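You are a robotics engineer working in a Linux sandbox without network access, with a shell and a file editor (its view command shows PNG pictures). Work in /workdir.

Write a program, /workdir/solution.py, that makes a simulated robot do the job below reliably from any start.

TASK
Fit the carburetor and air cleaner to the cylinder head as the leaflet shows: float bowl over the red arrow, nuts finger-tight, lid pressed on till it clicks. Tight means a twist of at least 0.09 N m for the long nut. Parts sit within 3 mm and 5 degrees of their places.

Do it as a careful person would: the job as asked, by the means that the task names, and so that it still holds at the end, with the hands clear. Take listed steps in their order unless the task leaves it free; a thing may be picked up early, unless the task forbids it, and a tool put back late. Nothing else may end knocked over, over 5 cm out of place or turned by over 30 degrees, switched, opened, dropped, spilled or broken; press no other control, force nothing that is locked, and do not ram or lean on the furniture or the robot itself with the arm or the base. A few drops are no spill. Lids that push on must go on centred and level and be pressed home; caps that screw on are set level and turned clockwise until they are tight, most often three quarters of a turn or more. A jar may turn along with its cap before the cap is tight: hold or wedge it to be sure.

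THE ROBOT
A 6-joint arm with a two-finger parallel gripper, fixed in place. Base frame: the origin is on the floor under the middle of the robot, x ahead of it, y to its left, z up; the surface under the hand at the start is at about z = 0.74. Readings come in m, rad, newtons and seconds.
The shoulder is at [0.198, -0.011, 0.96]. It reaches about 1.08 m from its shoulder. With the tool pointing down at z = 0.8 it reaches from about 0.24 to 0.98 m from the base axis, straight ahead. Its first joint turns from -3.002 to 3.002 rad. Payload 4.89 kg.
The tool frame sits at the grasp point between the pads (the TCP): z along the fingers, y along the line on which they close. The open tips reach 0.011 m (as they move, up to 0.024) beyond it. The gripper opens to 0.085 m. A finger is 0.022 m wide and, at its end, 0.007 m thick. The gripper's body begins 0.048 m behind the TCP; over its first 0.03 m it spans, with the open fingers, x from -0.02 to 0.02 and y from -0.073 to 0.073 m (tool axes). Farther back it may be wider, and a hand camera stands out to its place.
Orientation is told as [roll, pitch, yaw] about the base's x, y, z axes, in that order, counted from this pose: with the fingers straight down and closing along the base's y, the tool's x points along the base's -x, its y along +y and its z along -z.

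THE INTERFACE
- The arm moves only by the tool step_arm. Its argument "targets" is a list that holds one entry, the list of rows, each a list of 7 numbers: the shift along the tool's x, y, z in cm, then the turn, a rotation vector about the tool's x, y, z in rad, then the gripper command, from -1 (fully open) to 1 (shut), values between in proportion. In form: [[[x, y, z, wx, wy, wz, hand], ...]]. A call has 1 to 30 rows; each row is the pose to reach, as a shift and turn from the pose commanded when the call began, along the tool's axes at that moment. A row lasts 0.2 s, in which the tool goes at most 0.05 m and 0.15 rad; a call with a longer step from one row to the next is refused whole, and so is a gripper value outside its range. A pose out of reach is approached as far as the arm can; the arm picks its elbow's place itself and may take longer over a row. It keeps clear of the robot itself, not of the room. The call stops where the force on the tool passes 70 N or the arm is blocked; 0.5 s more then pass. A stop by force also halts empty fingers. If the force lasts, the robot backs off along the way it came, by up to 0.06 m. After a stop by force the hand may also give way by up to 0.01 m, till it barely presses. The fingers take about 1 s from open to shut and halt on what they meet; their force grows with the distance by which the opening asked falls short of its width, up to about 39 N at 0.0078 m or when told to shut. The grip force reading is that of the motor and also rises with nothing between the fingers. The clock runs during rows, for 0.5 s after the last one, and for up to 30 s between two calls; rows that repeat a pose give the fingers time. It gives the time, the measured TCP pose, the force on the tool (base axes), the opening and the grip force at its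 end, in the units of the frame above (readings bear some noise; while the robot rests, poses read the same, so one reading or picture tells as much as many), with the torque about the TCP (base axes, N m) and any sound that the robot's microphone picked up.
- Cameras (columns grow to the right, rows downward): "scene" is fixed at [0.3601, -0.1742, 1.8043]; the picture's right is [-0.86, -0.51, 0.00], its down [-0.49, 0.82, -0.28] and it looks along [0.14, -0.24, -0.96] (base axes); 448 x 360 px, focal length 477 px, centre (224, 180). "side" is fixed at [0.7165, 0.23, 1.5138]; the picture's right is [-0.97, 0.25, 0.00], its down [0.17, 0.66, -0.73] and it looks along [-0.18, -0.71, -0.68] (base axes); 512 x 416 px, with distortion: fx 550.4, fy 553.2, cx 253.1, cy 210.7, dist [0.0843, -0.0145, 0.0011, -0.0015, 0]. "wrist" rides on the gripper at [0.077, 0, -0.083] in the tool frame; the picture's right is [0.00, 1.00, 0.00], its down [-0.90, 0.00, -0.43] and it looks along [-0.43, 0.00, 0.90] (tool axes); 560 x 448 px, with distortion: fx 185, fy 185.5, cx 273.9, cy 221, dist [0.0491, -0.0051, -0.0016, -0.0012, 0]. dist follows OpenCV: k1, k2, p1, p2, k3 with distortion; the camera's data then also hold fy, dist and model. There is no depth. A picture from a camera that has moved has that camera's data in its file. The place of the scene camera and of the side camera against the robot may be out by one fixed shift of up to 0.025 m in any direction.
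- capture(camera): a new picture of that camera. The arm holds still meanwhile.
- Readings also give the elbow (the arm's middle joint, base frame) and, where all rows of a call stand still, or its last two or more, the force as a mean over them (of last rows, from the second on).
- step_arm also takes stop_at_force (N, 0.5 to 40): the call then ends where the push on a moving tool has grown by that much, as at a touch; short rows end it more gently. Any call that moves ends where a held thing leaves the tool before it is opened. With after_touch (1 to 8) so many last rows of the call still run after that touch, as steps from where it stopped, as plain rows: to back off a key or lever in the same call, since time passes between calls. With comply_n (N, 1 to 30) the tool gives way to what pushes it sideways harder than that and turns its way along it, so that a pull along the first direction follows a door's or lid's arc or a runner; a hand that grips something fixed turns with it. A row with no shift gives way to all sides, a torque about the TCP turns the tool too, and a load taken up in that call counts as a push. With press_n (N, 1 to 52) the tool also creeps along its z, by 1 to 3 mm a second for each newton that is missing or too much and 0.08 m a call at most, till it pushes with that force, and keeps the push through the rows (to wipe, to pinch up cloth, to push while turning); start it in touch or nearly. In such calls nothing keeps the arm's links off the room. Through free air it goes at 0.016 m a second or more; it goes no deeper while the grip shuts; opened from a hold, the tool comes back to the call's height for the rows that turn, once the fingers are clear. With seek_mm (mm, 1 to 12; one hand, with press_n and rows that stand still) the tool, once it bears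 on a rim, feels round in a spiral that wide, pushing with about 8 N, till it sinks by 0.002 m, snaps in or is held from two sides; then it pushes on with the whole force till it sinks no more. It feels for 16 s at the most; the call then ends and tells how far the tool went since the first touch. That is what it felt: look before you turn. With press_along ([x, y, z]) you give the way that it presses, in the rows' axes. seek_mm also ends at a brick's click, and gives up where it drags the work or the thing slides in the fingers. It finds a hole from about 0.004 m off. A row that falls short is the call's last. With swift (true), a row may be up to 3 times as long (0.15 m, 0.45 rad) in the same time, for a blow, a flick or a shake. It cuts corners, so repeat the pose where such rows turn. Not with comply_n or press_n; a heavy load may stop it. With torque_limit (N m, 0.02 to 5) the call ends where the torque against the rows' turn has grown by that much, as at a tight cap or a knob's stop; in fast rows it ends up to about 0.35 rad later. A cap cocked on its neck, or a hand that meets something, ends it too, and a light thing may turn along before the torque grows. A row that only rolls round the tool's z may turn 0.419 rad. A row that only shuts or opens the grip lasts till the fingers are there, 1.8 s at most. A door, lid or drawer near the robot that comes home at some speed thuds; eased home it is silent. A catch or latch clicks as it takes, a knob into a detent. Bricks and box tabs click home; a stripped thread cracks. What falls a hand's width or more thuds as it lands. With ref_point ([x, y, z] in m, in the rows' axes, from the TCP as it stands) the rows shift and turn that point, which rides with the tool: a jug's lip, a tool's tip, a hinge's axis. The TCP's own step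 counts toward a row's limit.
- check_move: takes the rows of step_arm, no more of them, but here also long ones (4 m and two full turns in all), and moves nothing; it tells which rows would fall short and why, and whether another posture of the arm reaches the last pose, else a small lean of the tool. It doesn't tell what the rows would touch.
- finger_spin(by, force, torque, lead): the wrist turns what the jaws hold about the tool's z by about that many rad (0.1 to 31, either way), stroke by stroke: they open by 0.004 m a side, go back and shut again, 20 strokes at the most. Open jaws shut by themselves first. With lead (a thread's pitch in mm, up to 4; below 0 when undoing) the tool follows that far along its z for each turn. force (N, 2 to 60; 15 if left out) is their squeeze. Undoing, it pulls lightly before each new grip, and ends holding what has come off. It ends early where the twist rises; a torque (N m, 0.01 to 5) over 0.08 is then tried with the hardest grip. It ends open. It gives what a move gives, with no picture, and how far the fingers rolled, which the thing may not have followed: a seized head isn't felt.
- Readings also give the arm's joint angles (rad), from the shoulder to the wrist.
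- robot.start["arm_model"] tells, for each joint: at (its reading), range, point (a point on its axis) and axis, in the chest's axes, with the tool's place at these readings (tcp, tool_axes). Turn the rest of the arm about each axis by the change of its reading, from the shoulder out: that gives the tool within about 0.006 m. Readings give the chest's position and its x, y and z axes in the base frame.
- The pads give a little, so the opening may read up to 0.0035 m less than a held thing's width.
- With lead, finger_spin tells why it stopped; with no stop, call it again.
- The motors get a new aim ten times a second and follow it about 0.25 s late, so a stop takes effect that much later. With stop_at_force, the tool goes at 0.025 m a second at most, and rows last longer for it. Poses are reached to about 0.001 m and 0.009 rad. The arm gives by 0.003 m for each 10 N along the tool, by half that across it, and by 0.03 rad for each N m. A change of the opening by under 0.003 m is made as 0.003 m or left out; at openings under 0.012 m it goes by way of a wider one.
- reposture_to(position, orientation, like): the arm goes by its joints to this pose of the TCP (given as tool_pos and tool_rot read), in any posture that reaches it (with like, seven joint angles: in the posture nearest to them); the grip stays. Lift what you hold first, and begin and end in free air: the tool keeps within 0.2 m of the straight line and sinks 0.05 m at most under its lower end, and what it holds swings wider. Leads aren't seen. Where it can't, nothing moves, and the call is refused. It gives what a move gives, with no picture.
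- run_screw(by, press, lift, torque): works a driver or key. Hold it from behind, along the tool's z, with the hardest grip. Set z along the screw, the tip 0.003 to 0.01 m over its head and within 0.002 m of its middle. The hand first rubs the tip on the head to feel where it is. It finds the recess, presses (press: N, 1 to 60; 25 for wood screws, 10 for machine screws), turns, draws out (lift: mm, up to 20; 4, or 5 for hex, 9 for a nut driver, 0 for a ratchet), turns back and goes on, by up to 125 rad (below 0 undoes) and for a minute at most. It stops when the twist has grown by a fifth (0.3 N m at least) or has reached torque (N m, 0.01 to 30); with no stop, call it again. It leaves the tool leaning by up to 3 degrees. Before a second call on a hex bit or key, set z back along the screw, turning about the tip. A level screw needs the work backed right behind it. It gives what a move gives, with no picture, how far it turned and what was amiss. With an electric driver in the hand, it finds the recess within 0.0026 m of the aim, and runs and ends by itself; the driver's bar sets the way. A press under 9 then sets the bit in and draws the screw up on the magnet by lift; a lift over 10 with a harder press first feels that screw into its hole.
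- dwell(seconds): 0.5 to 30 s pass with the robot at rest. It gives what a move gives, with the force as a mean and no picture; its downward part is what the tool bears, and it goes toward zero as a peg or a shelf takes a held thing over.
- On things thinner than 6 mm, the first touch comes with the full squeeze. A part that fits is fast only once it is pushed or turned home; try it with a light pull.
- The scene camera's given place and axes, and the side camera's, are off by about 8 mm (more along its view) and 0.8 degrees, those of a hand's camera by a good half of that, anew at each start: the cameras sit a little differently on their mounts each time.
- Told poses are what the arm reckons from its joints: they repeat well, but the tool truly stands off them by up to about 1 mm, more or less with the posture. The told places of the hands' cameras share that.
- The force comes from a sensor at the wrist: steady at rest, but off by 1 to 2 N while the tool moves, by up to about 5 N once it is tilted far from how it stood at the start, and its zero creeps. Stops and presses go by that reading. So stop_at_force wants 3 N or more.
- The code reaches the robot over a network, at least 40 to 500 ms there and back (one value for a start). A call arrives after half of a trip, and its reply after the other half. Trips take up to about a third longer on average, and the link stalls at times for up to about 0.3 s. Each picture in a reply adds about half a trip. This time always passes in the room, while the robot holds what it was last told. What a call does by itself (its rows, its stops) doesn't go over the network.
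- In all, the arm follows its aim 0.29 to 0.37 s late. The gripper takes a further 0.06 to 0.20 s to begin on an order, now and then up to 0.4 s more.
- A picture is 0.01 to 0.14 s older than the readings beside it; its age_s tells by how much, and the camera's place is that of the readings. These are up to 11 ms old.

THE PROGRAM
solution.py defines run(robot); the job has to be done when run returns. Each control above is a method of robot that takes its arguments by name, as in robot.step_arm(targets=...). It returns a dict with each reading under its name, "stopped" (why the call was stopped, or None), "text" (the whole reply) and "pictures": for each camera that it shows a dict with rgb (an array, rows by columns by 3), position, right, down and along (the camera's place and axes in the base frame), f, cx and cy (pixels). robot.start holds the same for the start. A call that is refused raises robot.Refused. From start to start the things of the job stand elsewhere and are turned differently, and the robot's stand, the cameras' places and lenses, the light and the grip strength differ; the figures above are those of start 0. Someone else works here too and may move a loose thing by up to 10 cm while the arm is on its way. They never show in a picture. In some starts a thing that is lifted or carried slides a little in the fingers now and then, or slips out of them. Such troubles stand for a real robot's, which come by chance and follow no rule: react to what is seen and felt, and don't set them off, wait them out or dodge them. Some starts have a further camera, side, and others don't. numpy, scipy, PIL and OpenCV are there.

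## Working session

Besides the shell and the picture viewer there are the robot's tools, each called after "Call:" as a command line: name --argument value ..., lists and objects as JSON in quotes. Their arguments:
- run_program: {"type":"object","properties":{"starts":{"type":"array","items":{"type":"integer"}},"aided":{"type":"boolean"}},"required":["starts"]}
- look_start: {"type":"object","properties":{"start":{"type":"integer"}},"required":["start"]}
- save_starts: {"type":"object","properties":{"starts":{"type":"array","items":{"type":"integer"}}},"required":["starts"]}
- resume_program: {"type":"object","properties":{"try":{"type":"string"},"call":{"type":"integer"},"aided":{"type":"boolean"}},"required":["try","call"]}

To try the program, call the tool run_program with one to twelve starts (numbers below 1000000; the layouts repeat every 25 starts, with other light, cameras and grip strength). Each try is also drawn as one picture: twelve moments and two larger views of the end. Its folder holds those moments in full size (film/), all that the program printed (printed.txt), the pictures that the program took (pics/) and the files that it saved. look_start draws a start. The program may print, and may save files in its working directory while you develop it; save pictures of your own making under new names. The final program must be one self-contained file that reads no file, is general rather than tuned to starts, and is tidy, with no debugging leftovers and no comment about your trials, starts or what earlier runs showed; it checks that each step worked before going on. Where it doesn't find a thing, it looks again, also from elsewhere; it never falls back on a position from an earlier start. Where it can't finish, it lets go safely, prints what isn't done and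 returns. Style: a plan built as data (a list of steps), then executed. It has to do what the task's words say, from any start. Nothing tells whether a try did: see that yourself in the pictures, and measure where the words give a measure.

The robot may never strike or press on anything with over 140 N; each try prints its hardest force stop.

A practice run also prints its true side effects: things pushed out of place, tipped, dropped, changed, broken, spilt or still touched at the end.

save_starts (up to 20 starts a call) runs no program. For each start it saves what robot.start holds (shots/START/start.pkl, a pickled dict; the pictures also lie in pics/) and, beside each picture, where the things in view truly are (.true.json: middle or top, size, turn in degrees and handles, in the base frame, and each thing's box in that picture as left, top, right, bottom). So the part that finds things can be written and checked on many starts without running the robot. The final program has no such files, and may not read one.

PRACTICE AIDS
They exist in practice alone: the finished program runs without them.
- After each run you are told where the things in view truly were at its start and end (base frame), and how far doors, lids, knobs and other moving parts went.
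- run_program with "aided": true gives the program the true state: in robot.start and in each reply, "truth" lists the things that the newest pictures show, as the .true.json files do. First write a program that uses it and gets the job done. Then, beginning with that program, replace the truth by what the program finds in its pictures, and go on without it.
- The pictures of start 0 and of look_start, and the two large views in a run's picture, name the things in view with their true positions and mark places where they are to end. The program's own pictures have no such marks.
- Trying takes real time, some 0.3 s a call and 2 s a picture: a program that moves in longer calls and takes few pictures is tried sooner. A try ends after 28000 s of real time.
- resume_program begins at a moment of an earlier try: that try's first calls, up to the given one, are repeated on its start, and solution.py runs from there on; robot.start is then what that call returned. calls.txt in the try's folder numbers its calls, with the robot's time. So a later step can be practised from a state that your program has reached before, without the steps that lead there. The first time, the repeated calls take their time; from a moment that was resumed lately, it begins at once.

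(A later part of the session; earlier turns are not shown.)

```bash
cd /workdir && cat src/e_arm.py src/f_plan.py
```

```text
# ---------------------------------------------------------------- the arm

SHOULDER = np.array([0.06, 0.0, 0.96])
UPPER_ARM, FOREARM = 0.425, 0.392
FULL_OPENING = 0.085


def posture(tool):
    """The arm at a tool pose: its first joint's angle, its last joint's, and the corners of its wrist from the hand up."""
    wrist = tool.p - 0.242 * tool.R[:, 2]
    swing = bearing(wrist - SHOULDER) - np.arcsin(0.134 / max(np.hypot(*(wrist - SHOULDER)[:2]), 0.135))
    beside = heading(swing + np.pi / 2)
    ahead = unit(np.cross(tool.R[:, 2], beside))
    roll = np.arctan2(np.cross(-ahead, tool.R[:, 0]) @ tool.R[:, 2], -ahead @ tool.R[:, 0])
    return swing, roll, (wrist, wrist - 0.1 * ahead, wrist - 0.1 * ahead - 0.127 * beside)


def arm_balls(tool):
    """Balls (x, y, z, radius) that fill the wrist and the forearm."""
    swing, _, (wrist, corner, forearm_end) = posture(tool)
    span = np.linalg.norm(forearm_end - SHOULDER)
    bend = np.arccos(np.clip((FOREARM ** 2 + span ** 2 - UPPER_ARM ** 2) / (2 * FOREARM * span), -1, 1))
    elbow = forearm_end + turn(heading(swing + np.pi / 2) * bend) @ unit(SHOULDER - forearm_end) * FOREARM
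    joints = np.column_stack([[wrist, (wrist + corner) / 2, corner, (corner + forearm_end) / 2, forearm_end],
                              [0.058, 0.048, 0.058, 0.048, 0.058]])
    return np.vstack([joints, np.linspace([*forearm_end, 0.043], [*elbow, 0.072], 17)])


def reachable(tool, span=0.815):
    _, roll, (wrist, _, forearm_end) = posture(tool)
    return (np.hypot(*(wrist - SHOULDER)[:2]) > 0.21 and 0.24 < np.linalg.norm(forearm_end - SHOULDER) < span
            and abs(roll) < 2.98)


def strain(tool):
    """A cost for postures near the limits of the arm."""
    _, roll, (_, _, forearm_end) = posture(tool)
    span = np.linalg.norm(forearm_end - SHOULDER)
    return 0.02 * abs(roll) + float(np.interp(span, [0.24, 0.42, 0.78, 0.808, 0.815], [0.36, 0, 0, 0.06, 0.5]))


def lean_and_twist(tool):
    """Splits the tool's orientation into a turn about the vertical and a lean that follows it."""
    lean = unit(np.cross(-UP, tool.R[:, 2])) * lean_of(tool)
    return lean, bearing((turn(-lean) @ tool.R @ DOWN_AXES)[:, 0])


def way(start, goal, pace):
    """Poses along the straight line, turning the way round that the last joint allows."""
    (lean_a, twist_a), (lean_b, twist_b) = lean_and_twist(start), lean_and_twist(goal)
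    (swing_a, roll_a, _), (swing_b, roll_b, _) = posture(start), posture(goal)
    twist = (swing_b - swing_a) - (roll_b - roll_a)
    twist += wrap(twist_b - twist_a - twist)
    angle = abs(twist) + np.linalg.norm(lean_b - lean_a)
    count = int(max(np.linalg.norm(goal.p - start.p) / pace, angle / 0.14) + 0.999) or 1
    return [Pose(start.p + share * (goal.p - start.p),
                 turn(lean_a + share * (lean_b - lean_a)) @ turn_z(twist_a + share * twist) @ DOWN_AXES)
            for share in np.arange(1, count + 1) / count]


class Hand:
    """The robot's controls, in terms of poses in the base frame as the hand camera's data tell it."""

    def __init__(self, robot):
        self.robot = robot
        self.fix = np.zeros(6)
        self.asked = FULL_OPENING
        self.carrying = False
        self.offsets = [np.zeros(3)]        # from the tool's readings to the camera's data
        self.note(robot.start)
        self.mount = Pose(CAMERA_IN_TOOL, self.pose.R.T @ told_place(robot.start["pictures"]["wrist"]).R)

    def note(self, reply, aim=None):
        """Takes in the readings.  Rows count from the pose last commanded, so that is followed up as `aim`."""
        self.reply = reply
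        axes = Rotation.from_euler("xyz", reply["tool_rot"]).as_matrix() @ DOWN_AXES
        self.aim = self.pose = Pose(reply["tool_pos"] + np.median(self.offsets[-9:], 0), axes)
        if aim and not reply["stopped"] and aim.near(self.pose, 0.003, 0.03):
            error = aim.inverse() @ self.pose
            self.aim = aim @ Pose(error.p / 4, turn(turn_of(error.R) / 4))
        self.opening = reply["grip_width"]
        self.gripping = reply["finger_force"] > 1.5

    def order(self, control, aim=None, **arguments):
        try:
            self.note(getattr(self.robot, control)(**arguments), aim)
        except self.robot.Refused as refusal:
            raise Trouble(f"the robot refused a move ({refusal})")

    def follow(self, poses, **options):
        steps = [self.aim.inverse() @ pose for pose in poses]
        rows = [[*map(float, 100 * step.p), *map(float, turn_of(step.R)), float(1 - 2 * self.asked / FULL_OPENING)]
                for step in steps]
        self.order("step_arm", poses[-1], targets=[rows], **options)

    def move(self, goal, pace=0.045, touch=None):
        """Goes straight to the goal, by `pace` in each row.  Tells whether a touch stopped it."""
        options = {"stop_at_force": touch} if touch else {}
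        for _ in range(len(way(self.aim, goal, pace)) // 20 + 3):
            poses = way(self.aim, goal, pace)[:20]
            self.follow(poses + poses[-1:] * (3 if pace > 0.003 else 0), **options)
            why = self.reply["stopped"] or ""
            if "left the tool" in why:
                if self.carrying:
                    raise Trouble("it slipped in the fingers")
            elif why and touch:
                return True
            elif why:
                raise Trouble("the arm met something")
            elif self.pose.near(goal, 0.003, 0.03):
                return False
        raise Trouble("the arm fell short of a pose")

    def creep(self, goal, touch=4):
        """Nears the goal in short steps, so that a touch stays light.  Tells whether there was one."""
        back = self.aim.p - goal.p
        return any(self.move(goal.shifted(unit(back) * left), 0.0011, touch)
                   for left in [*np.arange(np.linalg.norm(back) - 0.002, 0.001, -0.002), 0.0])

    def rise(self, by):
        self.move(self.aim.shifted(UP * by), 0.012)

    def grip(self, opening):
        self.asked = float(np.clip(opening, 0, FULL_OPENING))
        self.follow([self.aim] * 7)

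    def look(self):
        picture = self.robot.capture(camera="wrist")["pictures"]["wrist"]
        self.pose = told_place(picture) @ self.mount.inverse()
        self.offsets.append(self.pose.p - self.reply["tool_pos"])
        return View(picture, self.fix, self.pose, self.opening)


# ---------------------------------------------------------------- room to move

def finger_balls(opening):
    """Balls (x, y, z, radius) that fill the fingers, in the tool frame."""
    gap, tip = opening / 2 / MM, tip_reach(opening) / MM
    return MM * np.array([(x, side * (gap + radius), tip - back, radius) for side in (-1, 1)
                          for back, radius in ((3.5, 3.7), (11, 4.2), (20, 5), (31, 7))
                          for x in (radius - 11, 0, 11 - radius)])


def body_balls(opening):
    gap, tip = opening / 2 / MM, tip_reach(opening) / MM
    knuckles = [(x, side * y, z, radius) for side in (-1, 1) for x in (-7, 7)
                for y, z, radius in ((gap + 11, tip - 46, 12), (gap / 2 + 30, -42, 13), (58, -62, 14), (20, -62, 14))]
    trunk = [(0, 0, z, 40) for z in (-92, -130, -170, -205)]
    return MM * np.array(knuckles + trunk + [(82, 0, -94, 21), (55, 0, -110, 20), (-46, 0, -66, 18), (-46, 0, -88, 18)])


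def lowest(balls, tool):
    return (tool(balls[:, :3])[:, 2] - balls[:, 3]).min()


def clearance(tool, opening, blocks, floor, held=None):
    """The least distance of arm, hand and held points from the blocks; of all but the fingers from the floor."""
    arm, body, fingers = arm_balls(tool), body_balls(opening), finger_balls(opening)
    carried = np.zeros((0, 3)) if held is None else tool(held)
    centres = np.vstack([arm[:, :3], tool(body[:, :3]), tool(fingers[:, :3]), carried])
    radii = np.concatenate([arm[:, 3], body[:, 3], fingers[:, 3], np.zeros(len(carried))])
    over_floor = (centres[:, 2] - radii - floor)[:len(arm) + len(body)].min()
    return min([over_floor] + [(piece.distance(centres) - radii).min() for piece in blocks])


def route(start, goal, room):
    """Waypoints up, across and down, as low and as far out as reach and `room(pose)` allow."""
    def raised(pose, z, pull):
        return Pose(at_height(pose.p, max(z, pose.p[2])) - heading(bearing(pose.p - SHOULDER)) * pull, pose.R)

    best, best_room = None, -np.inf
    for z, pull_a, pull_b in product((0.0, 0.86, 0.92, 0.97, 1.02, 1.08), (0, 0.04, 0.1, 0.2), (0, 0.04, 0.1, 0.2)):
        stops = [start, raised(start, z, pull_a), raised(goal, z, pull_b), goal]
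        if not (reachable(stops[1]) and reachable(stops[2])) or (z == 0 and not start.near(goal, 0.05, 0.5)):
            continue
        poses = [pose for a, b in zip(stops, stops[1:]) for pose in way(a, b, 0.02)]
        if all(reachable(pose) for pose in poses if not pose.near(start, 0.01, 0.1)):
            least = min(room(pose) - min(0.025, 0.2 * pose.gap_to(start)[0], 0.2 * pose.gap_to(goal)[0]) for pose in poses)
            if least > best_room:
                best, best_room = stops[1:], least
            if least > 0:
                break
    if best_room < -0.008:
        raise Trouble("there is no clear way for the arm")
    return best


@dataclass
class Grasp:
    tool: Pose                  # in the part's frame
    width: float
    fits: bool
    cost: float
    opening: float
    approach: np.ndarray        # in the part's frame: the side from which the hand comes


def grasps(model, floor, far):
    """All ways to hold a part that keep the fingers above `floor`, the plainest first.

    The hand may lean about the line on which it closes; for a far part, that line may slope as well.
    """
    leans, slopes = (np.arange(-60, 61, 2.5), np.arange(-25, 26, 2.5)) if far else (np.arange(-60, 61, 7.5), [0])
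    found = []
    for pinch, side, lean, slope in product(model.pinches, (-1, 1), np.radians(leans), np.radians(slopes)):
        yaw = np.radians(pinch.across) + side * np.pi / 2
        axes = turn(heading(yaw) * slope) @ tool_axes(yaw, lean)
        width = MM * pinch.width / np.cos(slope)
        touch = MM * np.array(pinch.touch) - UP * width / 2 * abs(np.sin(slope))
        cover = min(MM * pinch.touch[2] - max(MM * pinch.floor, floor), 0.006 if slope else 1)
        sine, cosine = abs(np.sin(lean)), np.cos(lean)
        inward = min(0.011, cover / (2 * sine + 1e-9))
        on_pad = [np.sign(lean) * (0.011 - inward), 0, tip_reach(width) - (cover - inward * sine) / cosine]
        if slope and touch[2] - cover - (width / 2 + 0.012) * abs(np.sin(slope)) < floor:
            continue
        cost = pinch.cost + lean ** 2 + 0.1 * (lean > 0) + 3 * abs(slope) + 0.5 * bool(slope)
        found += [Grasp(Pose(touch - axes @ on_pad, axes), width, pinch.fits and not slope, cost + extra, width + gap, UP)
                  for gap, extra in ((0.014, 0), (0.008, 0.05), (0.005, 0.3))]
    return sorted(found, key=lambda grasp: grasp.cost)


def stances(model, held, width):
    """Ways to stand a held part on the bench that leave room for the hand, the most upright first."""
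    lean = lean_of(held.inverse())
    for tilt in np.arange(max(0, lean - 1.3), lean + 0.01, 0.12):
        stance = model.resting(turn(unit(np.cross(UP, held.R[2])) * tilt))
        stance = stance.shifted(UP * max(0, 0.0005 - lowest(finger_balls(width + 0.011), stance @ held.inverse())))
        if lowest(body_balls(width + 0.011), stance @ held.inverse()) > 0.012:
            yield stance


def rescues(model, pose, floor):
    """All ways to pick up a part however it lies, first those by which it can be set down most upright."""
    found = []
    for (axis, width, middle), side, lean in product(model.handles, (-1, 1), np.radians(np.arange(-64, 65, 8))):
        across, width = side * pose.R @ axis, MM * width
        yaw, slope = bearing(across) - np.pi / 2, np.arcsin(np.clip(across[2], -1, 1))
        roll = turn(heading(yaw) * slope)
        axes = pose.R.T @ roll @ tool_axes(yaw, lean)
        for (depth, aside), gap in product(product((0.012, 0.008, 0.005, 0.002), (0, -0.007, 0.007)), (0.016, 0.008)):
            tool = Pose(MM * np.array(middle) - axes @ [aside, 0, tip_reach(width) - depth], axes)
            fingers, body = finger_balls(width + 0.004), body_balls(width + gap)
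            if (lowest(finger_balls(width + gap), pose @ tool) > floor and lowest(body, pose @ tool) > floor + 0.006
                    and all((solid.distance(tool(balls[:, :3])) > balls[:, 3] - 0.001).all()
                            for solid in model.edges.solids for balls in (fingers, body))):
                tilt = next((stance.tilt for stance in stances(model, tool.inverse(), width)), np.pi)
                cost = (1.5 * tilt + 0.3 * lean ** 2 + 0.8 * abs(slope) + 30 * (0.012 - depth) + 20 * (0.016 - gap)
                        + 10 * abs(aside) + 4 * np.linalg.norm(MM * np.array(middle) - model.centre))
                found.append(Grasp(tool, width, False, cost, width + gap, roll[:, 2] @ pose.R))
    return sorted(found, key=lambda grasp: grasp.cost)


def viewpoints(point, distance, swing, slant):
    """Tool poses from which the hand camera has the point in clear view, the nearest to the wish first."""
    sight = turn(Y * -np.interp(distance, [0.09, 0.13], [0, 0.25])) @ Z
    leans = sorted((0, 0.2, 0.4, 0.6), key=lambda lean: abs(lean - slant))
    for farther, lean, share in product((0, 0.05, 0.1, 0.18), leans, (1, 0.7, 0.4, 0)):
        axes = tool_axes(bearing(point - SHOULDER) + share * swing, lean)
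        yield Pose(point - axes @ (CAMERA_IN_TOOL + (distance + farther) * sight), axes)
```

```bash
cd /workdir && sed -n 1,300p src/g_job.py
```

```text
# ---------------------------------------------------------------- the plan

@dataclass(eq=False)
class Step:
    model: Model
    seat: float                 # mm over the bench: where its underside comes to rest when set on
    entry: float                # mm: where its underside meets the studs or the lip that guide it
    x: float = 0.0              # mm along the studs
    on_base: bool = False       # guided by the air cleaner base, not by the studs
    finish: str = ""            # what is done once it is set on


PLAN = [
    Step(PORT_GASKET, PORT_Z, STUD_TIP_Z),
    Step(INSULATOR, 65.5, STUD_TIP_Z),
    Step(CARB_GASKET, 79.5, STUD_TIP_Z),
    Step(CARBURETOR, 81, STUD_TIP_Z),
    Step(SPACER, 133, STUD_TIP_Z),
    Step(BASE, 137, STUD_TIP_Z),
    Step(NUT, 147, STUD_TIP_Z, x=-STUD_X, finish="tighten"),
    Step(NUT, 147, STUD_TIP_Z, x=STUD_X, finish="tighten"),
    Step(FILTER, 141, 149, on_base=True),
    Step(FOAM, 169, 174, on_base=True),
    Step(LID, 142.5, 149, on_base=True, finish="press"),
]
BASE_STEP = PLAN[5]
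FLOOR_Z = 141                   # mm: the floor of the base, on which the nuts and the lid end
HOVER = 0.045
LIKE = 0.3                      # a likeness above this counts as found
NUT_TORQUE = 0.16
TRIES = 10
FEELING = 0.9 * MM * np.array([(x, y, 0) for x, y in ((0, 0), (0, 0), (1, 0), (-1, 0), (0, 1), (0, -1), (1, 1), (-1, -1),
                                                      (1, -1), (-1, 1), (2, 0), (-2, 0), (0, 2), (0, -2))])
SLIDES = [Pose.flat(MM * np.array([x, 0, z]), 0) for x, z in product((0, -3, 3, -6, 6, -9, 9), (0, 3, 6, 9))]
SWINGS = [Pose(slide.p, turn(Y * angle)) for slide in SLIDES[::2] for angle in (-0.15, 0.15, -0.3, 0.3)]
MISFITS = [Pose(MM * np.array([x, y, z]), turn([roll, pitch, 0])) for x, y, z, roll, pitch in
           [(x, y, 0, 0, 0) for x, y in product((0, -5, 5, -10, 10), (0, -5, 5))]
           + [(0, 0, 4, roll, pitch) for roll, pitch in ((0.16, 0), (-0.16, 0), (0, 0.07), (0, -0.07))]
           + [(0, 0, z, 0, 0) for z in (4, 8, 12, 16)]]
NUT_MISFITS = [NUT_LYING @ Pose.flat(UP * z * MM, yaw) @ end @ NUT_LYING.inverse()
               for z, yaw, end in product((0, 3, 6), (0, -0.35, 0.35), (ORIGIN, NUT_ON_HEAD))]


@dataclass
class Hold:
    """A part in the fingers."""
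    step: Step
    grasp: Grasp
    pads: Pose                  # in the tool frame: where the pads met the part; it goes along if the part slides
    part: Pose                  # in the frame `pads`
    outline: Edges              # in the frame `pads`: what the hand camera saw of the part when it was gripped

    @property
    def pose(self):
        return self.pads @ self.part


# ---------------------------------------------------------------- the job

class Job:
    def __init__(self, robot):
        self.hand = Hand(robot)
        scene = robot.start["pictures"]["scene"]
        along = np.array(scene["along"])
        self.middle = scene["position"] + along * (BENCH_Z - scene["position"][2]) / along[2]
        self.z = BENCH_Z
        self.bench = None       # its colour
        self.head = None
        self.base = None        # the air cleaner base's pose under the nuts
        self.fixed = []         # blocks of what stays in place
        self.places = {}        # step: where its part was last seen
        self.fallen = set()     # steps whose parts may not lie right side up
        self.done = []
        self.hold = None
        self.tried = []         # tool poses at which the fingers did not get their part
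        self.overview = []
        self.area = None        # the outline of the bench's part that the job's things stood on

    # ---- moving

    def blocks(self, without=None):
        return self.fixed + [piece.at(pose) for step, pose in self.places.items() if step is not without
                             for piece in step.model.bulk]

    def room(self, tool, opening, blocks, rise=HOVER, approach=UP):
        """The least clearance on the way down to this pose; none if it is out of reach."""
        if not (reachable(tool) and reachable(tool.shifted(approach * rise))):
            return 0.0
        least = np.inf
        for shift in np.outer((0, 0.025, 0.05, 0.075, 0.1), approach):
            if least > 0:
                least = min(least, clearance(tool.shifted(shift), opening, blocks, self.z + 0.006))
        return least

    def travel(self, goal, opening=None):
        hand = self.hand
        step = self.hold and self.hold.step
        blocks, points = self.blocks(step), self.hold.pose(step.model.points) if step else None
        widest = max(hand.opening, opening or 0)
        stops = route(hand.pose, goal, lambda tool: clearance(tool, widest, blocks, self.z, points))
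        for stop in stops:
            if not hand.pose.near(stop, 0.002, 0.02):
                hand.move(stop, 0.03 if step else 0.045)
            hand.asked = opening or hand.asked

    def view(self, point, distance, swing=0.0, slant=0.0):
        blocks = self.blocks()
        for tool in viewpoints(point, distance, swing, slant):
            if (reachable(tool, 0.805) and clearance(tool, FULL_OPENING, blocks, self.z) > 0.012
                    and lowest(finger_balls(FULL_OPENING), tool) > self.z + 0.016):
                self.travel(tool, FULL_OPENING)
                return self.hand.look()
        raise Trouble("there is no place to look from")

    # ---- looking

    def sweep(self, radius, z, offsets, swing=0.0):
        """Pictures from a row of places across the bench."""
        ahead, views = bearing(self.middle), []
        for offset in offsets:
            tool = Pose(heading(ahead) * radius + heading(ahead + np.pi / 2) * offset + UP * z, tool_axes(ahead + swing))
            if reachable(tool, 0.805) and clearance(tool, FULL_OPENING, self.blocks(), self.z) > 0.012:
                self.travel(tool, FULL_OPENING)
                views.append(self.hand.look())
        return views

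    def whole_bench(self):
        return Sheet(self.middle + heading(bearing(self.middle)) * 0.04, 0.42, 0.7, 0.002, bearing(self.middle))

    def survey(self):
        """Calibrates the hand camera, and finds the head, the leaflet and the parts."""
        hand, ahead = self.hand, bearing(self.middle)
        radius = np.clip(np.hypot(*self.middle[:2]), 0.6, 0.72)
        views = self.sweep(radius, 1.04, (-0.36, -0.18, 0, 0.18, 0.36))
        focus = heading(ahead) * (radius - 0.1) + UP * BENCH_Z
        for swing, lean, height in ((1.45, 0, 0.3), (0, -0.5, 0.34), (-1.45, 0, 0.3), (0, 0.3, 0.3)):
            axes = tool_axes(ahead + swing, lean)
            sight = axes @ [-np.sin(0.3), 0, np.cos(0.3)]
            place = focus + sight * height / sight[2] - axes @ CAMERA_IN_TOOL
            self.travel(Pose(at_height(place, max(place[2], 0.97)), axes))
            views.append(hand.look())
        hand.fix, self.z = calibrate(views[1:4] + views[5:], focus + heading(ahead) * 0.1)
        for view in views:
            view.correct(hand.fix)
        self.overview, self.bench = views, bench_colour(views[:5], self.middle, self.z)
        sheet, level = self.whole_bench(), ORIGIN.shifted(UP * self.z)
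        head = spot(HEAD, [level], views, sheet, self.bench, LYING)
        if head.like < LIKE / 2:
            others = self.sweep(radius - 0.15, 1.04, (0.4, 0.13, -0.13, -0.4), 0.8)
            head = spot(HEAD, [level], others, sheet, self.bench, LYING)
        if head.like < LIKE / 2:
            raise Trouble("the cylinder head was not found")
        self.head, self.fixed = head.pose, [piece.at(head.pose) for piece in HEAD.bulk]
        for score, pose in search(LEAFLET, level, views, sheet, self.bench, ())[:2]:
            if score > 0.4 and pose.R[:, 1] @ heading(ahead) > 0:
                self.fixed += [piece.at(pose) for piece in LEAFLET.bulk]
        for step in sorted(PLAN, key=lambda step: step.model is NUT):
            for guess in self.locate(step, views)[:1]:
                self.places[step] = guess
        self.fixed += [STAND.at(pose) for step, pose in self.places.items() if step.model.rest]
        self.area = cv2.convexHull(np.float32([pose.p[:2] for pose in (self.head, *self.places.values())]))
        close = [self.view(self.head(UP * STUD_TIP_Z * MM), 0.14, swing) for swing in (-1.4, 1.4, 0)]
        head = sighting(HEAD, self.head, close, self.bench, LYING)
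        if head.like < LIKE:
            raise Trouble("the cylinder head could not be measured")
        self.head = head.pose

    def sight(self, step, views, sheet, heights=()):
        """The best sighting of the step's part on the sheet: on the bench, its stand, or things of these heights."""
        model, fallen = step.model, step in self.fallen
        lies = [ORIGIN.shifted(UP * z) for z in {self.z, self.z + model.rest, *heights}]
        lies += [lie.shifted(UP * self.z) for lie in model.lies() if fallen]
        avoid = self.blocks(step) if model is NUT else [] if fallen else self.fixed[:len(HEAD.bulk)]
        return spot(model, lies, views, sheet, self.bench, LOOSE if fallen else LYING, avoid)

    def locate(self, step, views):
        """Where on the bench the step's part may be, as well as pictures from afar can tell, the likeliest first."""
        if step.model is NUT:
            taken = self.blocks(step)
            return [Pose.flat(at_height(speck, self.z), 0)
                    for speck in bright_specks(views, self.whole_bench(), self.z + 0.009)
                    if np.hypot(*(speck - SHOULDER)[:2]) < 1.0
                    and all(piece.distance(speck) > 0.008 for piece in taken)][:4]
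        seen = self.sight(step, views, self.whole_bench())
        return [seen.pose] if seen.like > LIKE / 2 else []

    def look_round(self, step, middle, radius):
        """Looks for the step's part within about this radius of a point, and notes its pose."""
        model, fallen, wide = step.model, step in self.fallen, radius > 0.05
        heights = {piece.points()[:, 2].max() for piece in self.blocks(step) if fallen and piece.half[:2].min() > 0.012
                   and piece.distance(at_height(middle, piece.pose.p[2])) < radius}
        heights = {z for z in heights if z < self.z + 0.2}
        point = at_height(middle, max([self.z] + [z for z in heights if z < middle[2]]))
        if model is NUT:
            stands = [(0.07 + radius, swing, 0.0 if wide else 0.4) for swing in (-1.5, 1.5, 0)]
        elif fallen:
            stands = [(0.13 + radius, swing, 0.0 if wide else slant) for swing, slant in ((-1.3, 0.6), (1.3, 0.6), (0, 0))]
        else:
            stands = [(0.13 + radius, swing, 0.0) for swing in ((0,) if model.symmetric else (1.3, 0))]
        try:
            views = [self.view(point, *stand) for stand in stands]
        except Trouble:
            return False
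        sheet = Sheet(middle, radius + 0.07, radius + 0.07, 0.002 if fallen and model is not NUT else 0.001)
        seen = self.sight(step, views, sheet, heights)
        if seen.like < LIKE * (0.5 if wide else 0.8 if fallen else 1):
            return False
        pose = seen.pose
        if (abs(pose.R[2, 0]) < 0.25) if model is NUT else (pose.tilt < 0.08):
            z = min({self.z, self.z + model.rest, *heights}, key=lambda z: abs(z - pose(model.corners)[:, 2].min()))
            level = Pose.flat(at_height(pose(model.centre), z), pose.yaw) @ model.resting(np.eye(3))
            pose = fit(model.edges, level, views, LYING)[0] if fallen else pose
        self.places[step] = pose
        return True

    def find(self, step):
        """Looks where the part was last seen, then round about, then all over the bench."""
        def centre():
            return self.places[step](step.model.centre)

        def guesses():
            if step in self.places:
                if step not in self.fallen:
                    yield centre()
                self.fallen.add(step)
                if self.look_round(step, centre(), 0.1):
                    yield centre()
            for radius, z, swing in ((0.72, 0.98, 0.0), (0.5, 0.98, 0.0), (0.62, 1.04, 1.2)):
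                for pose in self.locate(step, self.sweep(radius, z, np.arange(-0.54, 0.55, 0.18), swing)):
                    self.places[step] = pose
                    yield centre()
                self.fallen.add(step)

        if not any(self.look_round(step, guess, 0.02) for guess in guesses()):
            raise Lost("it was not found")

    def measure_hold(self):
        """Looks whether the part has slid in the fingers, and gives its pose in the tool frame."""
        hold, hand = self.hold, self.hand
        views = [hand.look()]
        before = hand.pose @ hold.pads
        pads, share = fit(hold.outline, before, views, SLIDING, before.R)
        if share < 0.6:
            pads, share = best_fit(hold.outline, before, SLIDES, views, SLIDING, 0.2, before.R)
        if share < 0.45:
            swung = best_fit(hold.outline, before, SWINGS, views, SWINGING, 0.0, before.R)
            pads, share = swung if swung[1] > share + 0.15 else (pads, share)
        if share < 0.3 or not hand.gripping:
            raise Trouble("it is not seen in the fingers")
        hold.pads = hand.pose.inverse() @ pads
        return hold.pose

    # ---- choosing

    def seat(self, step, z=None):
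        frame = Pose.flat(at_height(self.base.p, self.head.p[2]), self.base.yaw) if step.on_base else self.head
        return frame @ Pose.flat(MM * np.array([step.x, 0, z or step.seat]), 0)

    def goals(self, step):
        """The poses in which the part is in its place."""
        if step.model is NUT:
            return [self.seat(step) @ Pose.flat((0, 0, 0), yaw) @ NUT_LYING.inverse() for yaw in np.arange(24) * np.pi / 12]
        return [self.seat(step), self.seat(step) @ HALF_TURN][:1 + step.model.symmetric]

    def release_pose(self, step, goal, held):
        """As low as the hand can bring the part, before its fingers meet the stack or its palm the studs."""
        tool = goal @ held.inverse()
        stack = self.head.p[2] + MM * (FLOOR_Z if step.finish else step.seat)
        return tool.shifted(UP * max(0, stack + 0.0007 - lowest(finger_balls(self.hand.opening), tool),
                                     self.head.p[2] + MM * (STUD_TIP_Z - 30) - tool.p[2]))

    def room_to_set(self, step, goal, held, opening, blocks):
        tool = self.release_pose(step, goal, held)
        rise = (goal @ held.inverse()).p[2] + MM * (self.clear_height(step) - step.seat) - tool.p[2]
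        return self.room(tool.shifted(UP * 0.002), opening, blocks, rise)

    def best_goal(self, step, held, opening):
        """The cost and the pose of the best way to set on a part that is held like this, or None."""
        blocks, found = self.blocks(step), []
        for goal in self.goals(step):
            tool = self.release_pose(step, goal, held)
            if (lean_of(tool) < (1.3 if step.model is NUT else 0.56)
                    and self.room_to_set(step, goal, held, opening, blocks) > 0.001):
                found.append((0.4 * lean_of(tool) ** 2 + strain(tool), goal))
        return min(found, key=lambda entry: entry[0], default=None)

    def clear_height(self, step):
        """In mm: the height at which the part's underside passes over all that is on the head."""
        tops = [self.places[other](other.model.points)[:, 2].max() for other in self.done]
        return max([STUD_TIP_Z] + [(top - self.head.p[2]) / MM for top in tops]) + 12

    def choose(self, step, pose, options, must_fit=False):
        """The best of these grasps on the part at this pose: one that can set it on, else one that can move it."""
        blocks, best = self.blocks(step), (np.inf, None)
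        for grasp in options:
            if grasp.cost > best[0]:
                break
            tool = pose @ grasp.tool
            room = self.room(tool, grasp.opening, blocks, HOVER, pose.R @ grasp.approach) if grasp.fits or not must_fit else 0
            if room > (0.012 if must_fit else 0.001):
```

```bash
cd /workdir && sed -n 300,600p src/g_job.py
```

```text
            if room > (0.012 if must_fit else 0.001):
                goal = grasp.fits and self.best_goal(step, grasp.tool.inverse(), grasp.opening)
                if goal or not must_fit:
                    cost = (grasp.cost + (goal[0] if goal else 2.0) + strain(tool) + 150 * max(0, 0.005 - room)
                            + sum(tool.near(other, 0.003, 0.05) for other in self.tried))
                    best = min(best, (cost, replace(grasp, fits=bool(goal), cost=cost)), key=lambda entry: entry[0])
        return best[1]

    def grasp_for(self, step):
        model, pose, floor = step.model, self.places[step], self.z + 0.0006
        for far in (False, True) if pose.tilt < 0.08 else ():
            grasp = self.choose(step, pose, grasps(model, floor - pose.p[2], far))
            if grasp:
                return grasp
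        grasp = self.choose(step, pose, rescues(model, pose, floor + 0.0006))
        if grasp is None:
            raise Lost("it cannot be reached")
        return grasp

    def bare_places(self, step, near):
        """Points of the bench with room for the step's part, the nearest first."""
        blocks, points = self.blocks(step), Sheet(self.middle, 0.5, 0.5, 0.03)
        points = points.point(points.cells, self.z).reshape(-1, 3)
        size = np.linalg.norm(step.model.points[:, :2], axis=1).max() + 0.02
        for point in points[np.argsort(np.linalg.norm(points - near, axis=1))]:
            if (0.4 < np.hypot(*(point - SHOULDER)[:2]) < 0.84
                    and cv2.pointPolygonTest(self.area, tuple(map(float, point[:2])), True) > -0.03
                    and all(piece.distance(point) > size for piece in blocks)):
                disc = Sheet(point, size, size, 0.008)
                colours = colours_at(disc.point(disc.cells, self.z).reshape(-1, 3), self.overview, self.bench)
                if len(colours) and np.mean(np.any(np.abs(colours) > (0.55, 0.16, 0.16), 1)) < 0.03:
                    yield point

    def free_place(self, step, held):
        """A pose on the bench in which the held part can be set down, and from which it can be taken well."""
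        model, here, blocks = step.model, self.hand.pose @ held, self.blocks(step)
        points, options = list(self.bare_places(step, here.p)), grasps(model, 0.0006, False)
        turns = sorted(np.arange(-6, 6) * np.pi / 6, key=abs)
        for stance, point, turned in product(list(stances(model, held, self.hold.grasp.width))[:3], points, turns):
            level = Pose.flat(point, here.yaw + turned)
            if self.room(level @ stance @ held.inverse(), self.hold.grasp.opening, blocks) > 0.004:
                grasp = self.choose(step, level, options, must_fit=True)
                if grasp and grasp.cost < (0.95 if model is NUT else 0.15):
                    return level @ stance
        raise Trouble("there is no free place to set it down")

    # ---- handling

    def still_there(self, step, distance, angle):
        """Looks at the part from where the hand is, and tells whether it lies as it was noted."""
        before = self.places[step]
        seen = sighting(step.model, before, [self.hand.look()], self.bench, LYING)
        if seen.like > LIKE:
            self.places[step] = seen.pose
        return seen.like > LIKE / 2 and seen.pose.near(before, distance, angle)

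    def take(self, step):
        hand, model = self.hand, step.model
        if not self.on_stack(step):
            self.find(step)
        grasp = self.grasp_for(step)
        approach = self.places[step].R @ grasp.approach
        self.travel((self.places[step] @ grasp.tool).shifted(approach * HOVER), grasp.opening)
        if not self.still_there(step, 0.006, 0.15):
            raise Trouble("it is no longer where it was seen")
        tool = self.places[step] @ grasp.tool
        self.tried.append(tool)
        touched = hand.move(tool.shifted(approach * 0.006), 0.004, touch=5) or hand.creep(tool)
        if (touched and not hand.pose.near(tool, 0.0025, 0.05)) or not self.still_there(step, 0.003, 0.1):
            hand.move(tool.shifted(approach * HOVER), 0.012)
            raise Trouble("it is no longer where it was seen")
        hand.grip(grasp.width - model.squeeze)
        if not hand.gripping:
            hand.grip(grasp.opening)
            raise Trouble("the fingers missed it")
        self.tried.clear()
        view, pads = hand.look(), Pose.flat(UP * (tip_reach(hand.opening) - 0.004), 0)
        held = grasp.tool.inverse().shifted(hand.pose.inverse()(self.places[step](grasp.tool.p)) * [1, 0, 1])
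        edges = model.edges.narrowed(hand.opening / grasp.width) if model.soft else model.edges
        outline = traced(edges, hand.pose @ held, view, hand.pose @ pads)
        self.hold, hand.carrying = Hold(step, grasp, pads, pads.inverse() @ held, outline), True
        hand.rise(HOVER)
        if grasp.fits:
            self.measure_hold()

    def let_go(self):
        hand, hold = self.hand, self.hold
        self.places[hold.step] = hand.pose @ hold.pose
        self.hold, hand.carrying = None, False
        hand.grip(hold.grasp.width + 0.011)

    def set_down(self, step):
        """Puts the held part on a free place of the bench, as upright as the hand can."""
        hand, hold = self.hand, self.hold
        place = self.free_place(step, hold.pose)
        tool = place @ hold.pose.inverse()
        self.travel(tool.shifted(UP * HOVER))
        if not hand.move(tool.shifted(UP * 0.005), 0.003, touch=4):
            hand.creep(tool.shifted(-UP * 0.001), touch=3)
        self.let_go()
        if place.tilt > 0.01:
            self.fallen.add(step)
            self.places[step] = Pose.flat(at_height(place(step.model.centre), self.z), place.yaw)
            hand.move(hand.aim.shifted(0.01 * UP - 0.025 * tool.R[:, 2]), 0.008)
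        hand.rise(HOVER)

    def set_on(self, step):
        """Brings the held part over its place, feels it onto its guides, lowers it and lets go."""
        hand = self.hand
        choice = self.best_goal(step, self.hold.pose, self.hold.grasp.opening)
        if choice is None:
            raise Trouble("it sits badly in the fingers")
        goal = choice[1]

        def tool_at(z, aside=0.0):
            return goal.shifted(UP * MM * (z - step.seat) + aside) @ self.hold.pose.inverse()

        self.travel(tool_at(self.clear_height(step)))
        for aside in FEELING @ self.head.R.T:
            if self.room_to_set(step, goal, self.measure_hold(), self.hold.grasp.opening, self.blocks(step)) < -0.002:
                raise Trouble("it sits badly in the fingers")
            above = tool_at(step.entry + 8, aside)
            hand.move(above.shifted(UP * max(0, hand.aim.p[2] - above.p[2])))
            touched = hand.move(above, 0.002, touch=4) or hand.creep(tool_at(step.entry - 3, aside))
            if not touched or hand.pose.p[2] < tool_at(step.entry - 2).p[2]:
                break
            hand.move(tool_at(self.clear_height(step), aside), 0.005)
        else:
            raise Trouble("it does not go on")
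        self.lower(step, goal.shifted(aside))
        self.let_go()
        hand.rise(max(0.03, self.head.p[2] + MM * (self.clear_height(step) + 30) - hand.pose.p[2]))

    def lower(self, step, goal):
        """Slides the held part down its guides, and eases it sideways where it catches."""
        hand = self.hand
        for aside in 0.6 * FEELING @ self.head.R.T:
            end = self.release_pose(step, goal.shifted(aside), self.hold.pose)
            height = hand.aim.p[2] - end.p[2]
            hand.move(end.shifted(UP * height), 0.002, touch=8)
            if height < 0.006 or not hand.move(end.shifted(UP * 0.004), 0.002, touch=5):
                hand.creep(end)
            held = self.measure_hold() if step.on_base else self.hold.pose      # a long part tips on the lip unfelt
            if hand.pose.p[2] < self.release_pose(step, goal, held).p[2] + 0.002:
                return
            hand.rise(0.003)

    def on_stack(self, step):
        """Whether the step's part was last seen, or let go, over its place."""
        if step not in self.places:
            return False
        offset = self.places[step](step.model.centre) - self.seat(step).p
        return np.hypot(*offset[:2]) < 0.03 and offset[2] > -0.02

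    def seated(self, step, z):
        """Looks whether the part is in its place with its underside at height z (mm), and notes its pose."""
        model, released = step.model, self.places[step]
        expected = min(self.goals(step), key=lambda goal: goal.gap_to(released)[1]).shifted(UP * MM * (z - step.seat))
        self.places[step] = expected
        edges = model.edges.above(12) if model is FILTER else model.edges       # the lip of the base hides the filter's foot
        offsets, upright = (NUT_MISFITS, NUT_LYING) if model is NUT else (MISFITS, ORIGIN)
        offsets = offsets + [expected.inverse() @ released] + [HALF_TURN] * (model is INSULATOR)
        top, found = at_height(expected.p, expected(model.points)[:, 2].max()), None
        for swings in ((-0.9, 0.9), (1.5, 0, -1.5)):
            views = [self.view(top, 0.15, swing, 0.4) for swing in swings]
            pose, share = best_fit(edges, expected, offsets, views, STACKED, 0.06)
            if share * np.sqrt(colour_match(model, pose, views, self.bench)) < LIKE:
                continue
            self.places[step] = found = pose
            error = (expected @ upright).inverse() @ pose @ upright
            straight = error.tilt < 0.15 if model is NUT else error.tilt < 0.05 and abs(error.yaw) < 0.07
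            if straight and np.hypot(*error.p[:2]) < 0.002 and abs(error.p[2]) < 0.0022:
                if model is NUT:
                    self.base = fit(BASE.edges, self.base or self.seat(BASE_STEP), views, LEVEL)[0]
                return True
        self.places[step] = found or Pose.flat(at_height(expected.p, self.z), 0)
        self.fallen.add(step)
        return False

    def tighten(self, step):
        hand = self.hand
        nut = self.places[step] @ NUT_LYING
        ahead = bearing(nut.p - SHOULDER)
        tool = Pose(self.seat(step)(UP * (0.008 + tip_reach(0.012))), tool_axes(ahead + wrap(nut.yaw - ahead, np.pi / 3)))
        self.travel(tool.shifted(UP * 0.025), 0.024)
        hand.move(tool.shifted(UP * 0.008), 0.004, touch=5)
        hand.creep(tool)
        for _ in range(6):
            hand.order("finger_spin", by=31, torque=NUT_TORQUE, lead=1.0)
            hand.asked = hand.opening
            if "twist" in hand.reply["text"]:
                break
        else:
            raise Trouble("it does not get tight")
        hand.grip(0.024)
        hand.rise(0.035)

    def press(self, step):
        hand = self.hand
        top = self.places[step](UP * step.model.points[:, 2].max())
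        tool = Pose(top + UP * tip_reach(0.03), tool_axes(self.head.yaw + np.pi / 2))
        self.travel(tool.shifted(UP * 0.02), 0.03)
        hand.move(tool.shifted(-UP * 0.008), 0.001, touch=4)
        for force in (20, 35, 50, 52):
            hand.follow([hand.aim] * 10, press_n=force)
            if "heard" in hand.reply["text"]:
                break
        else:
            hand.rise(0.04)
            raise Trouble("it does not click")
        hand.rise(0.04)

    def recover(self, step, trouble):
        """Gets the hand empty and clear after a trouble."""
        print(f"{step.model.name}: {trouble}")
        hand = self.hand
        for _ in range(3):
            with suppress(Trouble):
                if self.hold:
                    self.fallen.add(step)
                    hand.grip(hand.asked)
                if self.hold and hand.gripping:
                    hand.rise(0.02)
                    self.set_down(step)
        with suppress(Trouble):
            if self.hold and hand.gripping:
                hand.move(Pose(at_height(hand.aim.p, self.z), hand.aim.R), 0.002, touch=4)
        if self.hold:
            self.let_go()
            if not self.on_stack(step):
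                self.places[step] = Pose.flat(at_height(self.places[step](step.model.centre), self.z), 0)
        with suppress(Trouble):
            hand.rise(0.03)

    def finish(self, step):
        """Tightens or presses a part that is set on.  Tells whether it then is home."""
        for _ in range(3):
            try:
                getattr(self, step.finish)(step)
                if self.seated(step, FLOOR_Z):
                    return True
            except Trouble as trouble:
                self.recover(step, trouble)
            if not self.on_stack(step):
                return False
        raise Lost("it does not go home")

    def carry_out(self, step):
        """Works on a step till its part is seen in its place.

        A part that cannot be set on as it is held is first brought to a better place.
        """
        losses = 0
        for _ in range(TRIES):
            try:
                if not (self.on_stack(step) and self.seated(step, step.seat)):
                    self.take(step)
                    (self.set_on if self.hold.grasp.fits else self.set_down)(step)
                elif not step.finish or self.finish(step):
                    return
            except Trouble as trouble:
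                self.recover(step, trouble)
                losses += isinstance(trouble, Lost)
            if losses > 1:
                break
        raise Trouble(f"the {step.model.name} could not be fitted")

    def run(self):
        self.survey()
        for step in PLAN:
            self.carry_out(step)
            self.done.append(step)
            print(f"{step.model.name}: fitted")


def run(robot):
    job = Job(robot)
    try:
        job.run()
    except Trouble as trouble:
        print(f"Stopped: {trouble}.  Not done: {', '.join(step.model.name for step in PLAN if step not in job.done)}.")
```

```bash
cd /workdir && cat dev/dbg.py dev/build.sh dev/log.sh dev/edit.py dev/rv.py; ls runs | tail -30
```

```text
# ---- dev logging
import pickle,time as _t
np.set_printoptions(precision=3,suppress=True,linewidth=200,legacy='1.25')
_L=open('dbg.txt','w'); _S={'n':0,'job':None,'pics':[],'truth':[],'holds':{}}
def dbg(*a): print(f"[{_S['job'].hand.reply['time_s']:.0f}s p{_S['n']}]",*a,file=_L,flush=True)
def mm(p): return '('+' '.join(f'{x*1000:.1f}' for x in p)+')'
def pp(p): return 'None' if p is None else mm(p.p)+' rv('+' '.join(f'{x:.3f}' for x in turn_of(p.R))+')'
def _wrap(cls,name,after):
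    f=getattr(cls,name) if cls else globals()[name]
    def g(*a,**k):
        try: r=f(*a,**k)
        except Trouble as e:
            if not getattr(e,'told',0): dbg('!! TROUBLE',name,e); e.told=1
            raise
        after(r,*a,**k); return r
    setattr(cls,name,g) if cls else globals().__setitem__(name,g)
class _Rob:
    def __init__(s,r): s.r=r
    def __getattr__(s,k): return getattr(s.r,k)
    def capture(s,**k):
        r=s.r.capture(**k); _S['truth']=r.get('truth') or []; return r
def _init(r,j,robot): _S['job']=j; j.hand.robot=_Rob(robot)
_wrap(Job,'__init__',_init)
def _true(name,near):
    c=[t for t in _S['truth'] if t['name']==name]
    return min(c,key=lambda t:np.linalg.norm(np.array(t['centre'])-near)) if c else None
def _tr(name,near):
    t=_true(name,near); return '' if not t else f"TRUE {mm(np.array(t['centre']))} yaw {t['yaw']:.0f} tilt {t['tilt']}"
def _look(v,h):
    _S['n']+=1; j=_S['job']
    _S['pics'].append((h.pose.p,h.pose.R,h.opening,_S['truth']))
    pickle.dump(dict(pics=_S['pics'],fix=h.fix,z=j.z,bench=j.bench,head=j.head and (j.head.p,j.head.R),holds=_S['holds']),open('dbg.pkl','wb'))
_wrap(Hand,'look',_look)
def _note(r,h,reply,aim=None):
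    if _S['job'] and (reply.get('stopped') or 'heard' in reply['text'] or 'rolled' in reply['text']):
        hd=_S['job'].hold; j=_S['job']
        at=mm((j.head.inverse()@h.pose@hd.pose@(NUT_LYING if hd.step.model is NUT else Pose.flat((0,0,0),0))).p) if hd else mm(h.pose.p)
        dbg('    reply:',(reply.get('stopped') or '').replace('the force on the tool changed by as much','touch')[:44],reply.get('heard',''),reply.get('fingers rolled',''),at,reply['contact_force'],h.opening)
_wrap(Hand,'note',_note)
_wrap(Hand,'grip',lambda r,h,o:dbg('   grip',round(o,4),'->',h.opening,h.reply['finger_force'],h.reply['contact_force']))
def _keep(name):
    def f(r,*a,**k): _S[name]=r
    _wrap(None,name,f)
_keep('sighting'); _keep('best_fit')
_fit=fit
def fit(*a,**k):
    r=_fit(*a,**k); _S.setdefault('fits',[]).append(r[1]); return r
_wrap(Job,'still_there',lambda r,j,s,*a:dbg('   there' if r else '   NOT THERE',pp(_S['sighting'].pose),f"{_S['sighting'].like:.2f}",'' if r else _tr(s.model.name,j.places[s].p)))
_wrap(Job,'survey',lambda r,j:dbg('SURVEY',j.hand.fix*1000,f'{j.z:.4f}',pp(j.head),f"{_S['sighting'].like:.2f}",len(j.fixed),'missing',[s.model.name for s in PLAN if s not in j.places]))
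_wrap(Job,'grasp_for',lambda r,j,s:dbg('  choose',(r.fits,round(r.cost,2),round(r.width,4),'lean',round(lean_of(j.places[s]@r.tool),2)),*([] if j.places[s].tilt<.08 else ['RESCUE',mm(r.tool.p),'slope',round((j.places[s]@r.tool).R[2,1],2)])))
_wrap(Job,'free_place',lambda r,j,s,h:dbg('  free place',pp(r)))
_mh=Job.measure_hold
def _measure(j):
    _S['fits']=[]
    try: return _mh(j)
    finally:
        h=j.hold; t=_true(h.step.model.name,j.hand.pose.p); d=h.pads.shifted(-UP*(tip_reach(h.grasp.width)-.004))
        _S['holds'][_S['n']]=(h.step.model.name,h.pose.p,h.pose.R)
        dbg('   hold',mm(d.p[[0,2]]),f"{turn_of(d.R)[1]:.3f} share {_S['fits'][0]:.2f} {max(_S['fits']):.2f} n={len(h.outline.point)}",
            '' if not t else f"TRUE {mm((j.hand.pose@h.pose).inverse()(np.array(t['centre'])))} tilt {t['tilt']}")
Job.measure_hold=_measure
def _rel(j,s): return pp(j.head.inverse()@j.places[s]@(NUT_LYING if s.model is NUT else Pose.flat((0,0,0),0)))
_wrap(Job,'seated',lambda r,j,s,*a:dbg('  SEATED' if r else '  NOT SEATED',s.model.name,_rel(j,s),f"{_S['best_fit'][1]:.2f}",_tr(s.model.name,j.places[s].p)))
_lg=Job.let_go
def _let(j):
    s=j.hold.step; _lg(j); dbg('  let go',_rel(j,s),'base',j.base and mm((j.head.inverse()@j.base).p))
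Job.let_go=_let
for _n in ('take','set_on','set_down','find','travel','tighten','press','carry_out','finish'): _wrap(Job,_n,lambda *a,**k:None)
_mv=Hand.move
def _move(h,goal,*a,**k):
    try: return _mv(h,goal,*a,**k)
    except Trouble as e:
        if 'short' in str(e):
            dbg('   short: at',pp(h.pose),'goal',pp(goal),'gap',h.pose.gap_to(goal),'q',h.reply['joint angles'],'post',posture(goal)[:2],np.linalg.norm(posture(goal)[2][2]-SHOULDER))
            st=h.pose.inverse()@goal
            dbg('   ',h.robot.check_move(targets=[[[*map(float,100*st.p),*map(float,turn_of(st.R)),-1.0]]])['text'][:400])
        raise
Hand.move=_move
_sp=Job.sight
_sg=sighting
def sighting(*a):
    s=_sg(*a); _S.setdefault('all',[]).append(s); return s
def eul(p): return '['+' '.join(f'{x:.0f}' for x in np.degrees(Rotation.from_matrix(p.R).as_euler('xyz')))+']'
def _sight(j,step,v,*a,**k):
    _S['all']=[]; t=_t.process_time(); r=_sp(j,step,v,*a,**k); m=step.model
    o=max((e for e in _S['all'] if not any(e.pose.near(r.pose@q,.2,.5) for q in [ORIGIN,HALF_TURN][:1+m.symmetric])),key=lambda e:e.weight,default=None)
    if j.area is not None or r.like<0.4: dbg('spot',m.name,len(v),'FALLEN'*(step in j.fallen),mm(r.pose.p),eul(r.pose),f'{r.like:.2f} w{r.weight:.1f}',f'/{o.weight:.1f}' if o else '',f'{_t.process_time()-t:.0f}s',_tr(m.name,r.pose.p))
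    return r
Job.sight=_sight
_rc=Job.recover
def _recover(j,s,t):
    dbg('  recover',s.model.name,'held' if j.hold else '',mm(j.hand.pose.p)); _rc(j,s,t)
Job.recover=_recover
_run=run
def run(robot):
    import traceback
    try: _run(robot)
    except Exception as e: dbg('CRASH',traceback.format_exc()); print('CRASH',repr(e))
#!/bin/bash
cd /workdir; if [ "$1" = final ]; then cat src/[a-z]_*.py > solution.py; else cat src/[a-z]_*.py dev/dbg.py "$@" > solution.py; fi; python3 -m py_compile solution.py && wc -l solution.py
#!/bin/bash
# short digest of a run: dev/log.sh 024_start0
for d in "$@"; do echo "== $d"; grep -v "there (\|reply:   [0-9]\|   grip\|^.*spot .* [123]  (.*\] 0\.[5-9]" /workdir/runs/$d/dbg.txt | awk '
/   hold/ { if (match($0,/hold \(([-0-9.]+) ([-0-9.]+)\) ([-0-9.]+) share ([0-9.]+)/,m)) { if (m[1]*m[1]+m[2]*m[2]<0.5 && m[3]*m[3]<0.0004 && m[4]>0.55) next } }
/  SEATED|let go|choose \(True, 0\.[0-9]*, [0-9.]*, .lean., 0\.[0-5]|rose to the torque/ { next }
{ print }' | cut -c1-165; done
def edit(p,*pairs):
    p='/workdir/'+p; s=open(p).read()
    for a,b in pairs:
        if isinstance(a,tuple):
            i=s.index(a[0]); j=s.index(a[1],i); s=s[:i]+b+s[j:]
        else:
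            assert a in s,a
            s=s.replace(a,b)
    open(p,'w').write(s)
# helpers to look at a debug run
exec(open('/workdir/dev/lib.py').read())
class Run:
    def __init__(s,d):
        if not os.path.isdir(str(d)): d=glob.glob(f'/workdir/runs/{int(d):03d}_*')[0]
        s.d=d; s.D=pickle.load(open(d+'/dbg.pkl','rb')); s.files=sorted(glob.glob(d+'/pics/*_wrist.png'),key=lambda f:int(os.path.basename(f).split('_')[0]))
        s.files=s.files[len(s.files)-len(s.D['pics']):]
        s.fix,s.z,s.bench=s.D['fix'],s.D['z'],s.D['bench']; s.head=s.D['head'] and Pose(*s.D['head'])
    def view(s,n):
        p,R,o=s.D['pics'][n-1][:3]; pic=loadpic(s.files[n-1])
        if s.d.split('/')[-1]<'019':
            p0,R0=s.D['pics'][28][:2]; t=View(pic).told@(Pose(p0,R0).inverse()@View(loadpic(s.files[28])).told).inverse(); p,R=t.p,t.R
        return View(pic,s.fix,Pose(p,R),o)
def crop(v,centre,half=60,scale=4,things=()):
    c=v.project(np.array(centre)); x0,y0=int(c[0])-half,int(c[1])-half
    im=cv2.warpAffine(v.rgb,np.float32([[scale,0,-x0*scale+(scale-1)/2],[0,scale,-y0*scale+(scale-1)/2]]),(int(2*half*scale),)*2,flags=cv2.INTER_CUBIC)
    for m,pose,col in things:
        pts=m.edges.seen_from(pose.inverse()(v.camera.p))[0]
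        for u in v.project(pose(pts)):
            cv2.circle(im,(int((u[0]-x0+.5)*scale),int((u[1]-y0+.5)*scale)),1,col,-1)
    return im
def P(p,rv): return Pose(np.array(p)*MM,turn(rv))
class FakeRobot:
    def __init__(s,start): s.start=start
class Replay:
    """runs Job.survey on the stored pictures of a run"""
    def __new__(c,r,start=0):
        j=Job(FakeRobot(pickle.load(open(f'/workdir/shots/{start%25}/start.pkl','rb')))); n=[0]
        def look():
            n[0]+=1; v=r.view(n[0]); v.correct(j.hand.fix); j.hand.pose=v.tool; return v
        j.hand.look=look; j.travel=lambda *a,**k:None; j.n=n
        return j
019_start9
020_start0
021_start0
022_start0
023_start0
024_start0
024_start1
024_start2
024_start3
025_start0
026_start0
027_start1
028_start0
028_start1
028_start4
028_start5
029_start5
029_start6
029_start7
029_start8
030_start0
030_start2
030_start4
031_start8
032_start8
033_start10
033_start6
033_start7
033_start9
034_start7
```

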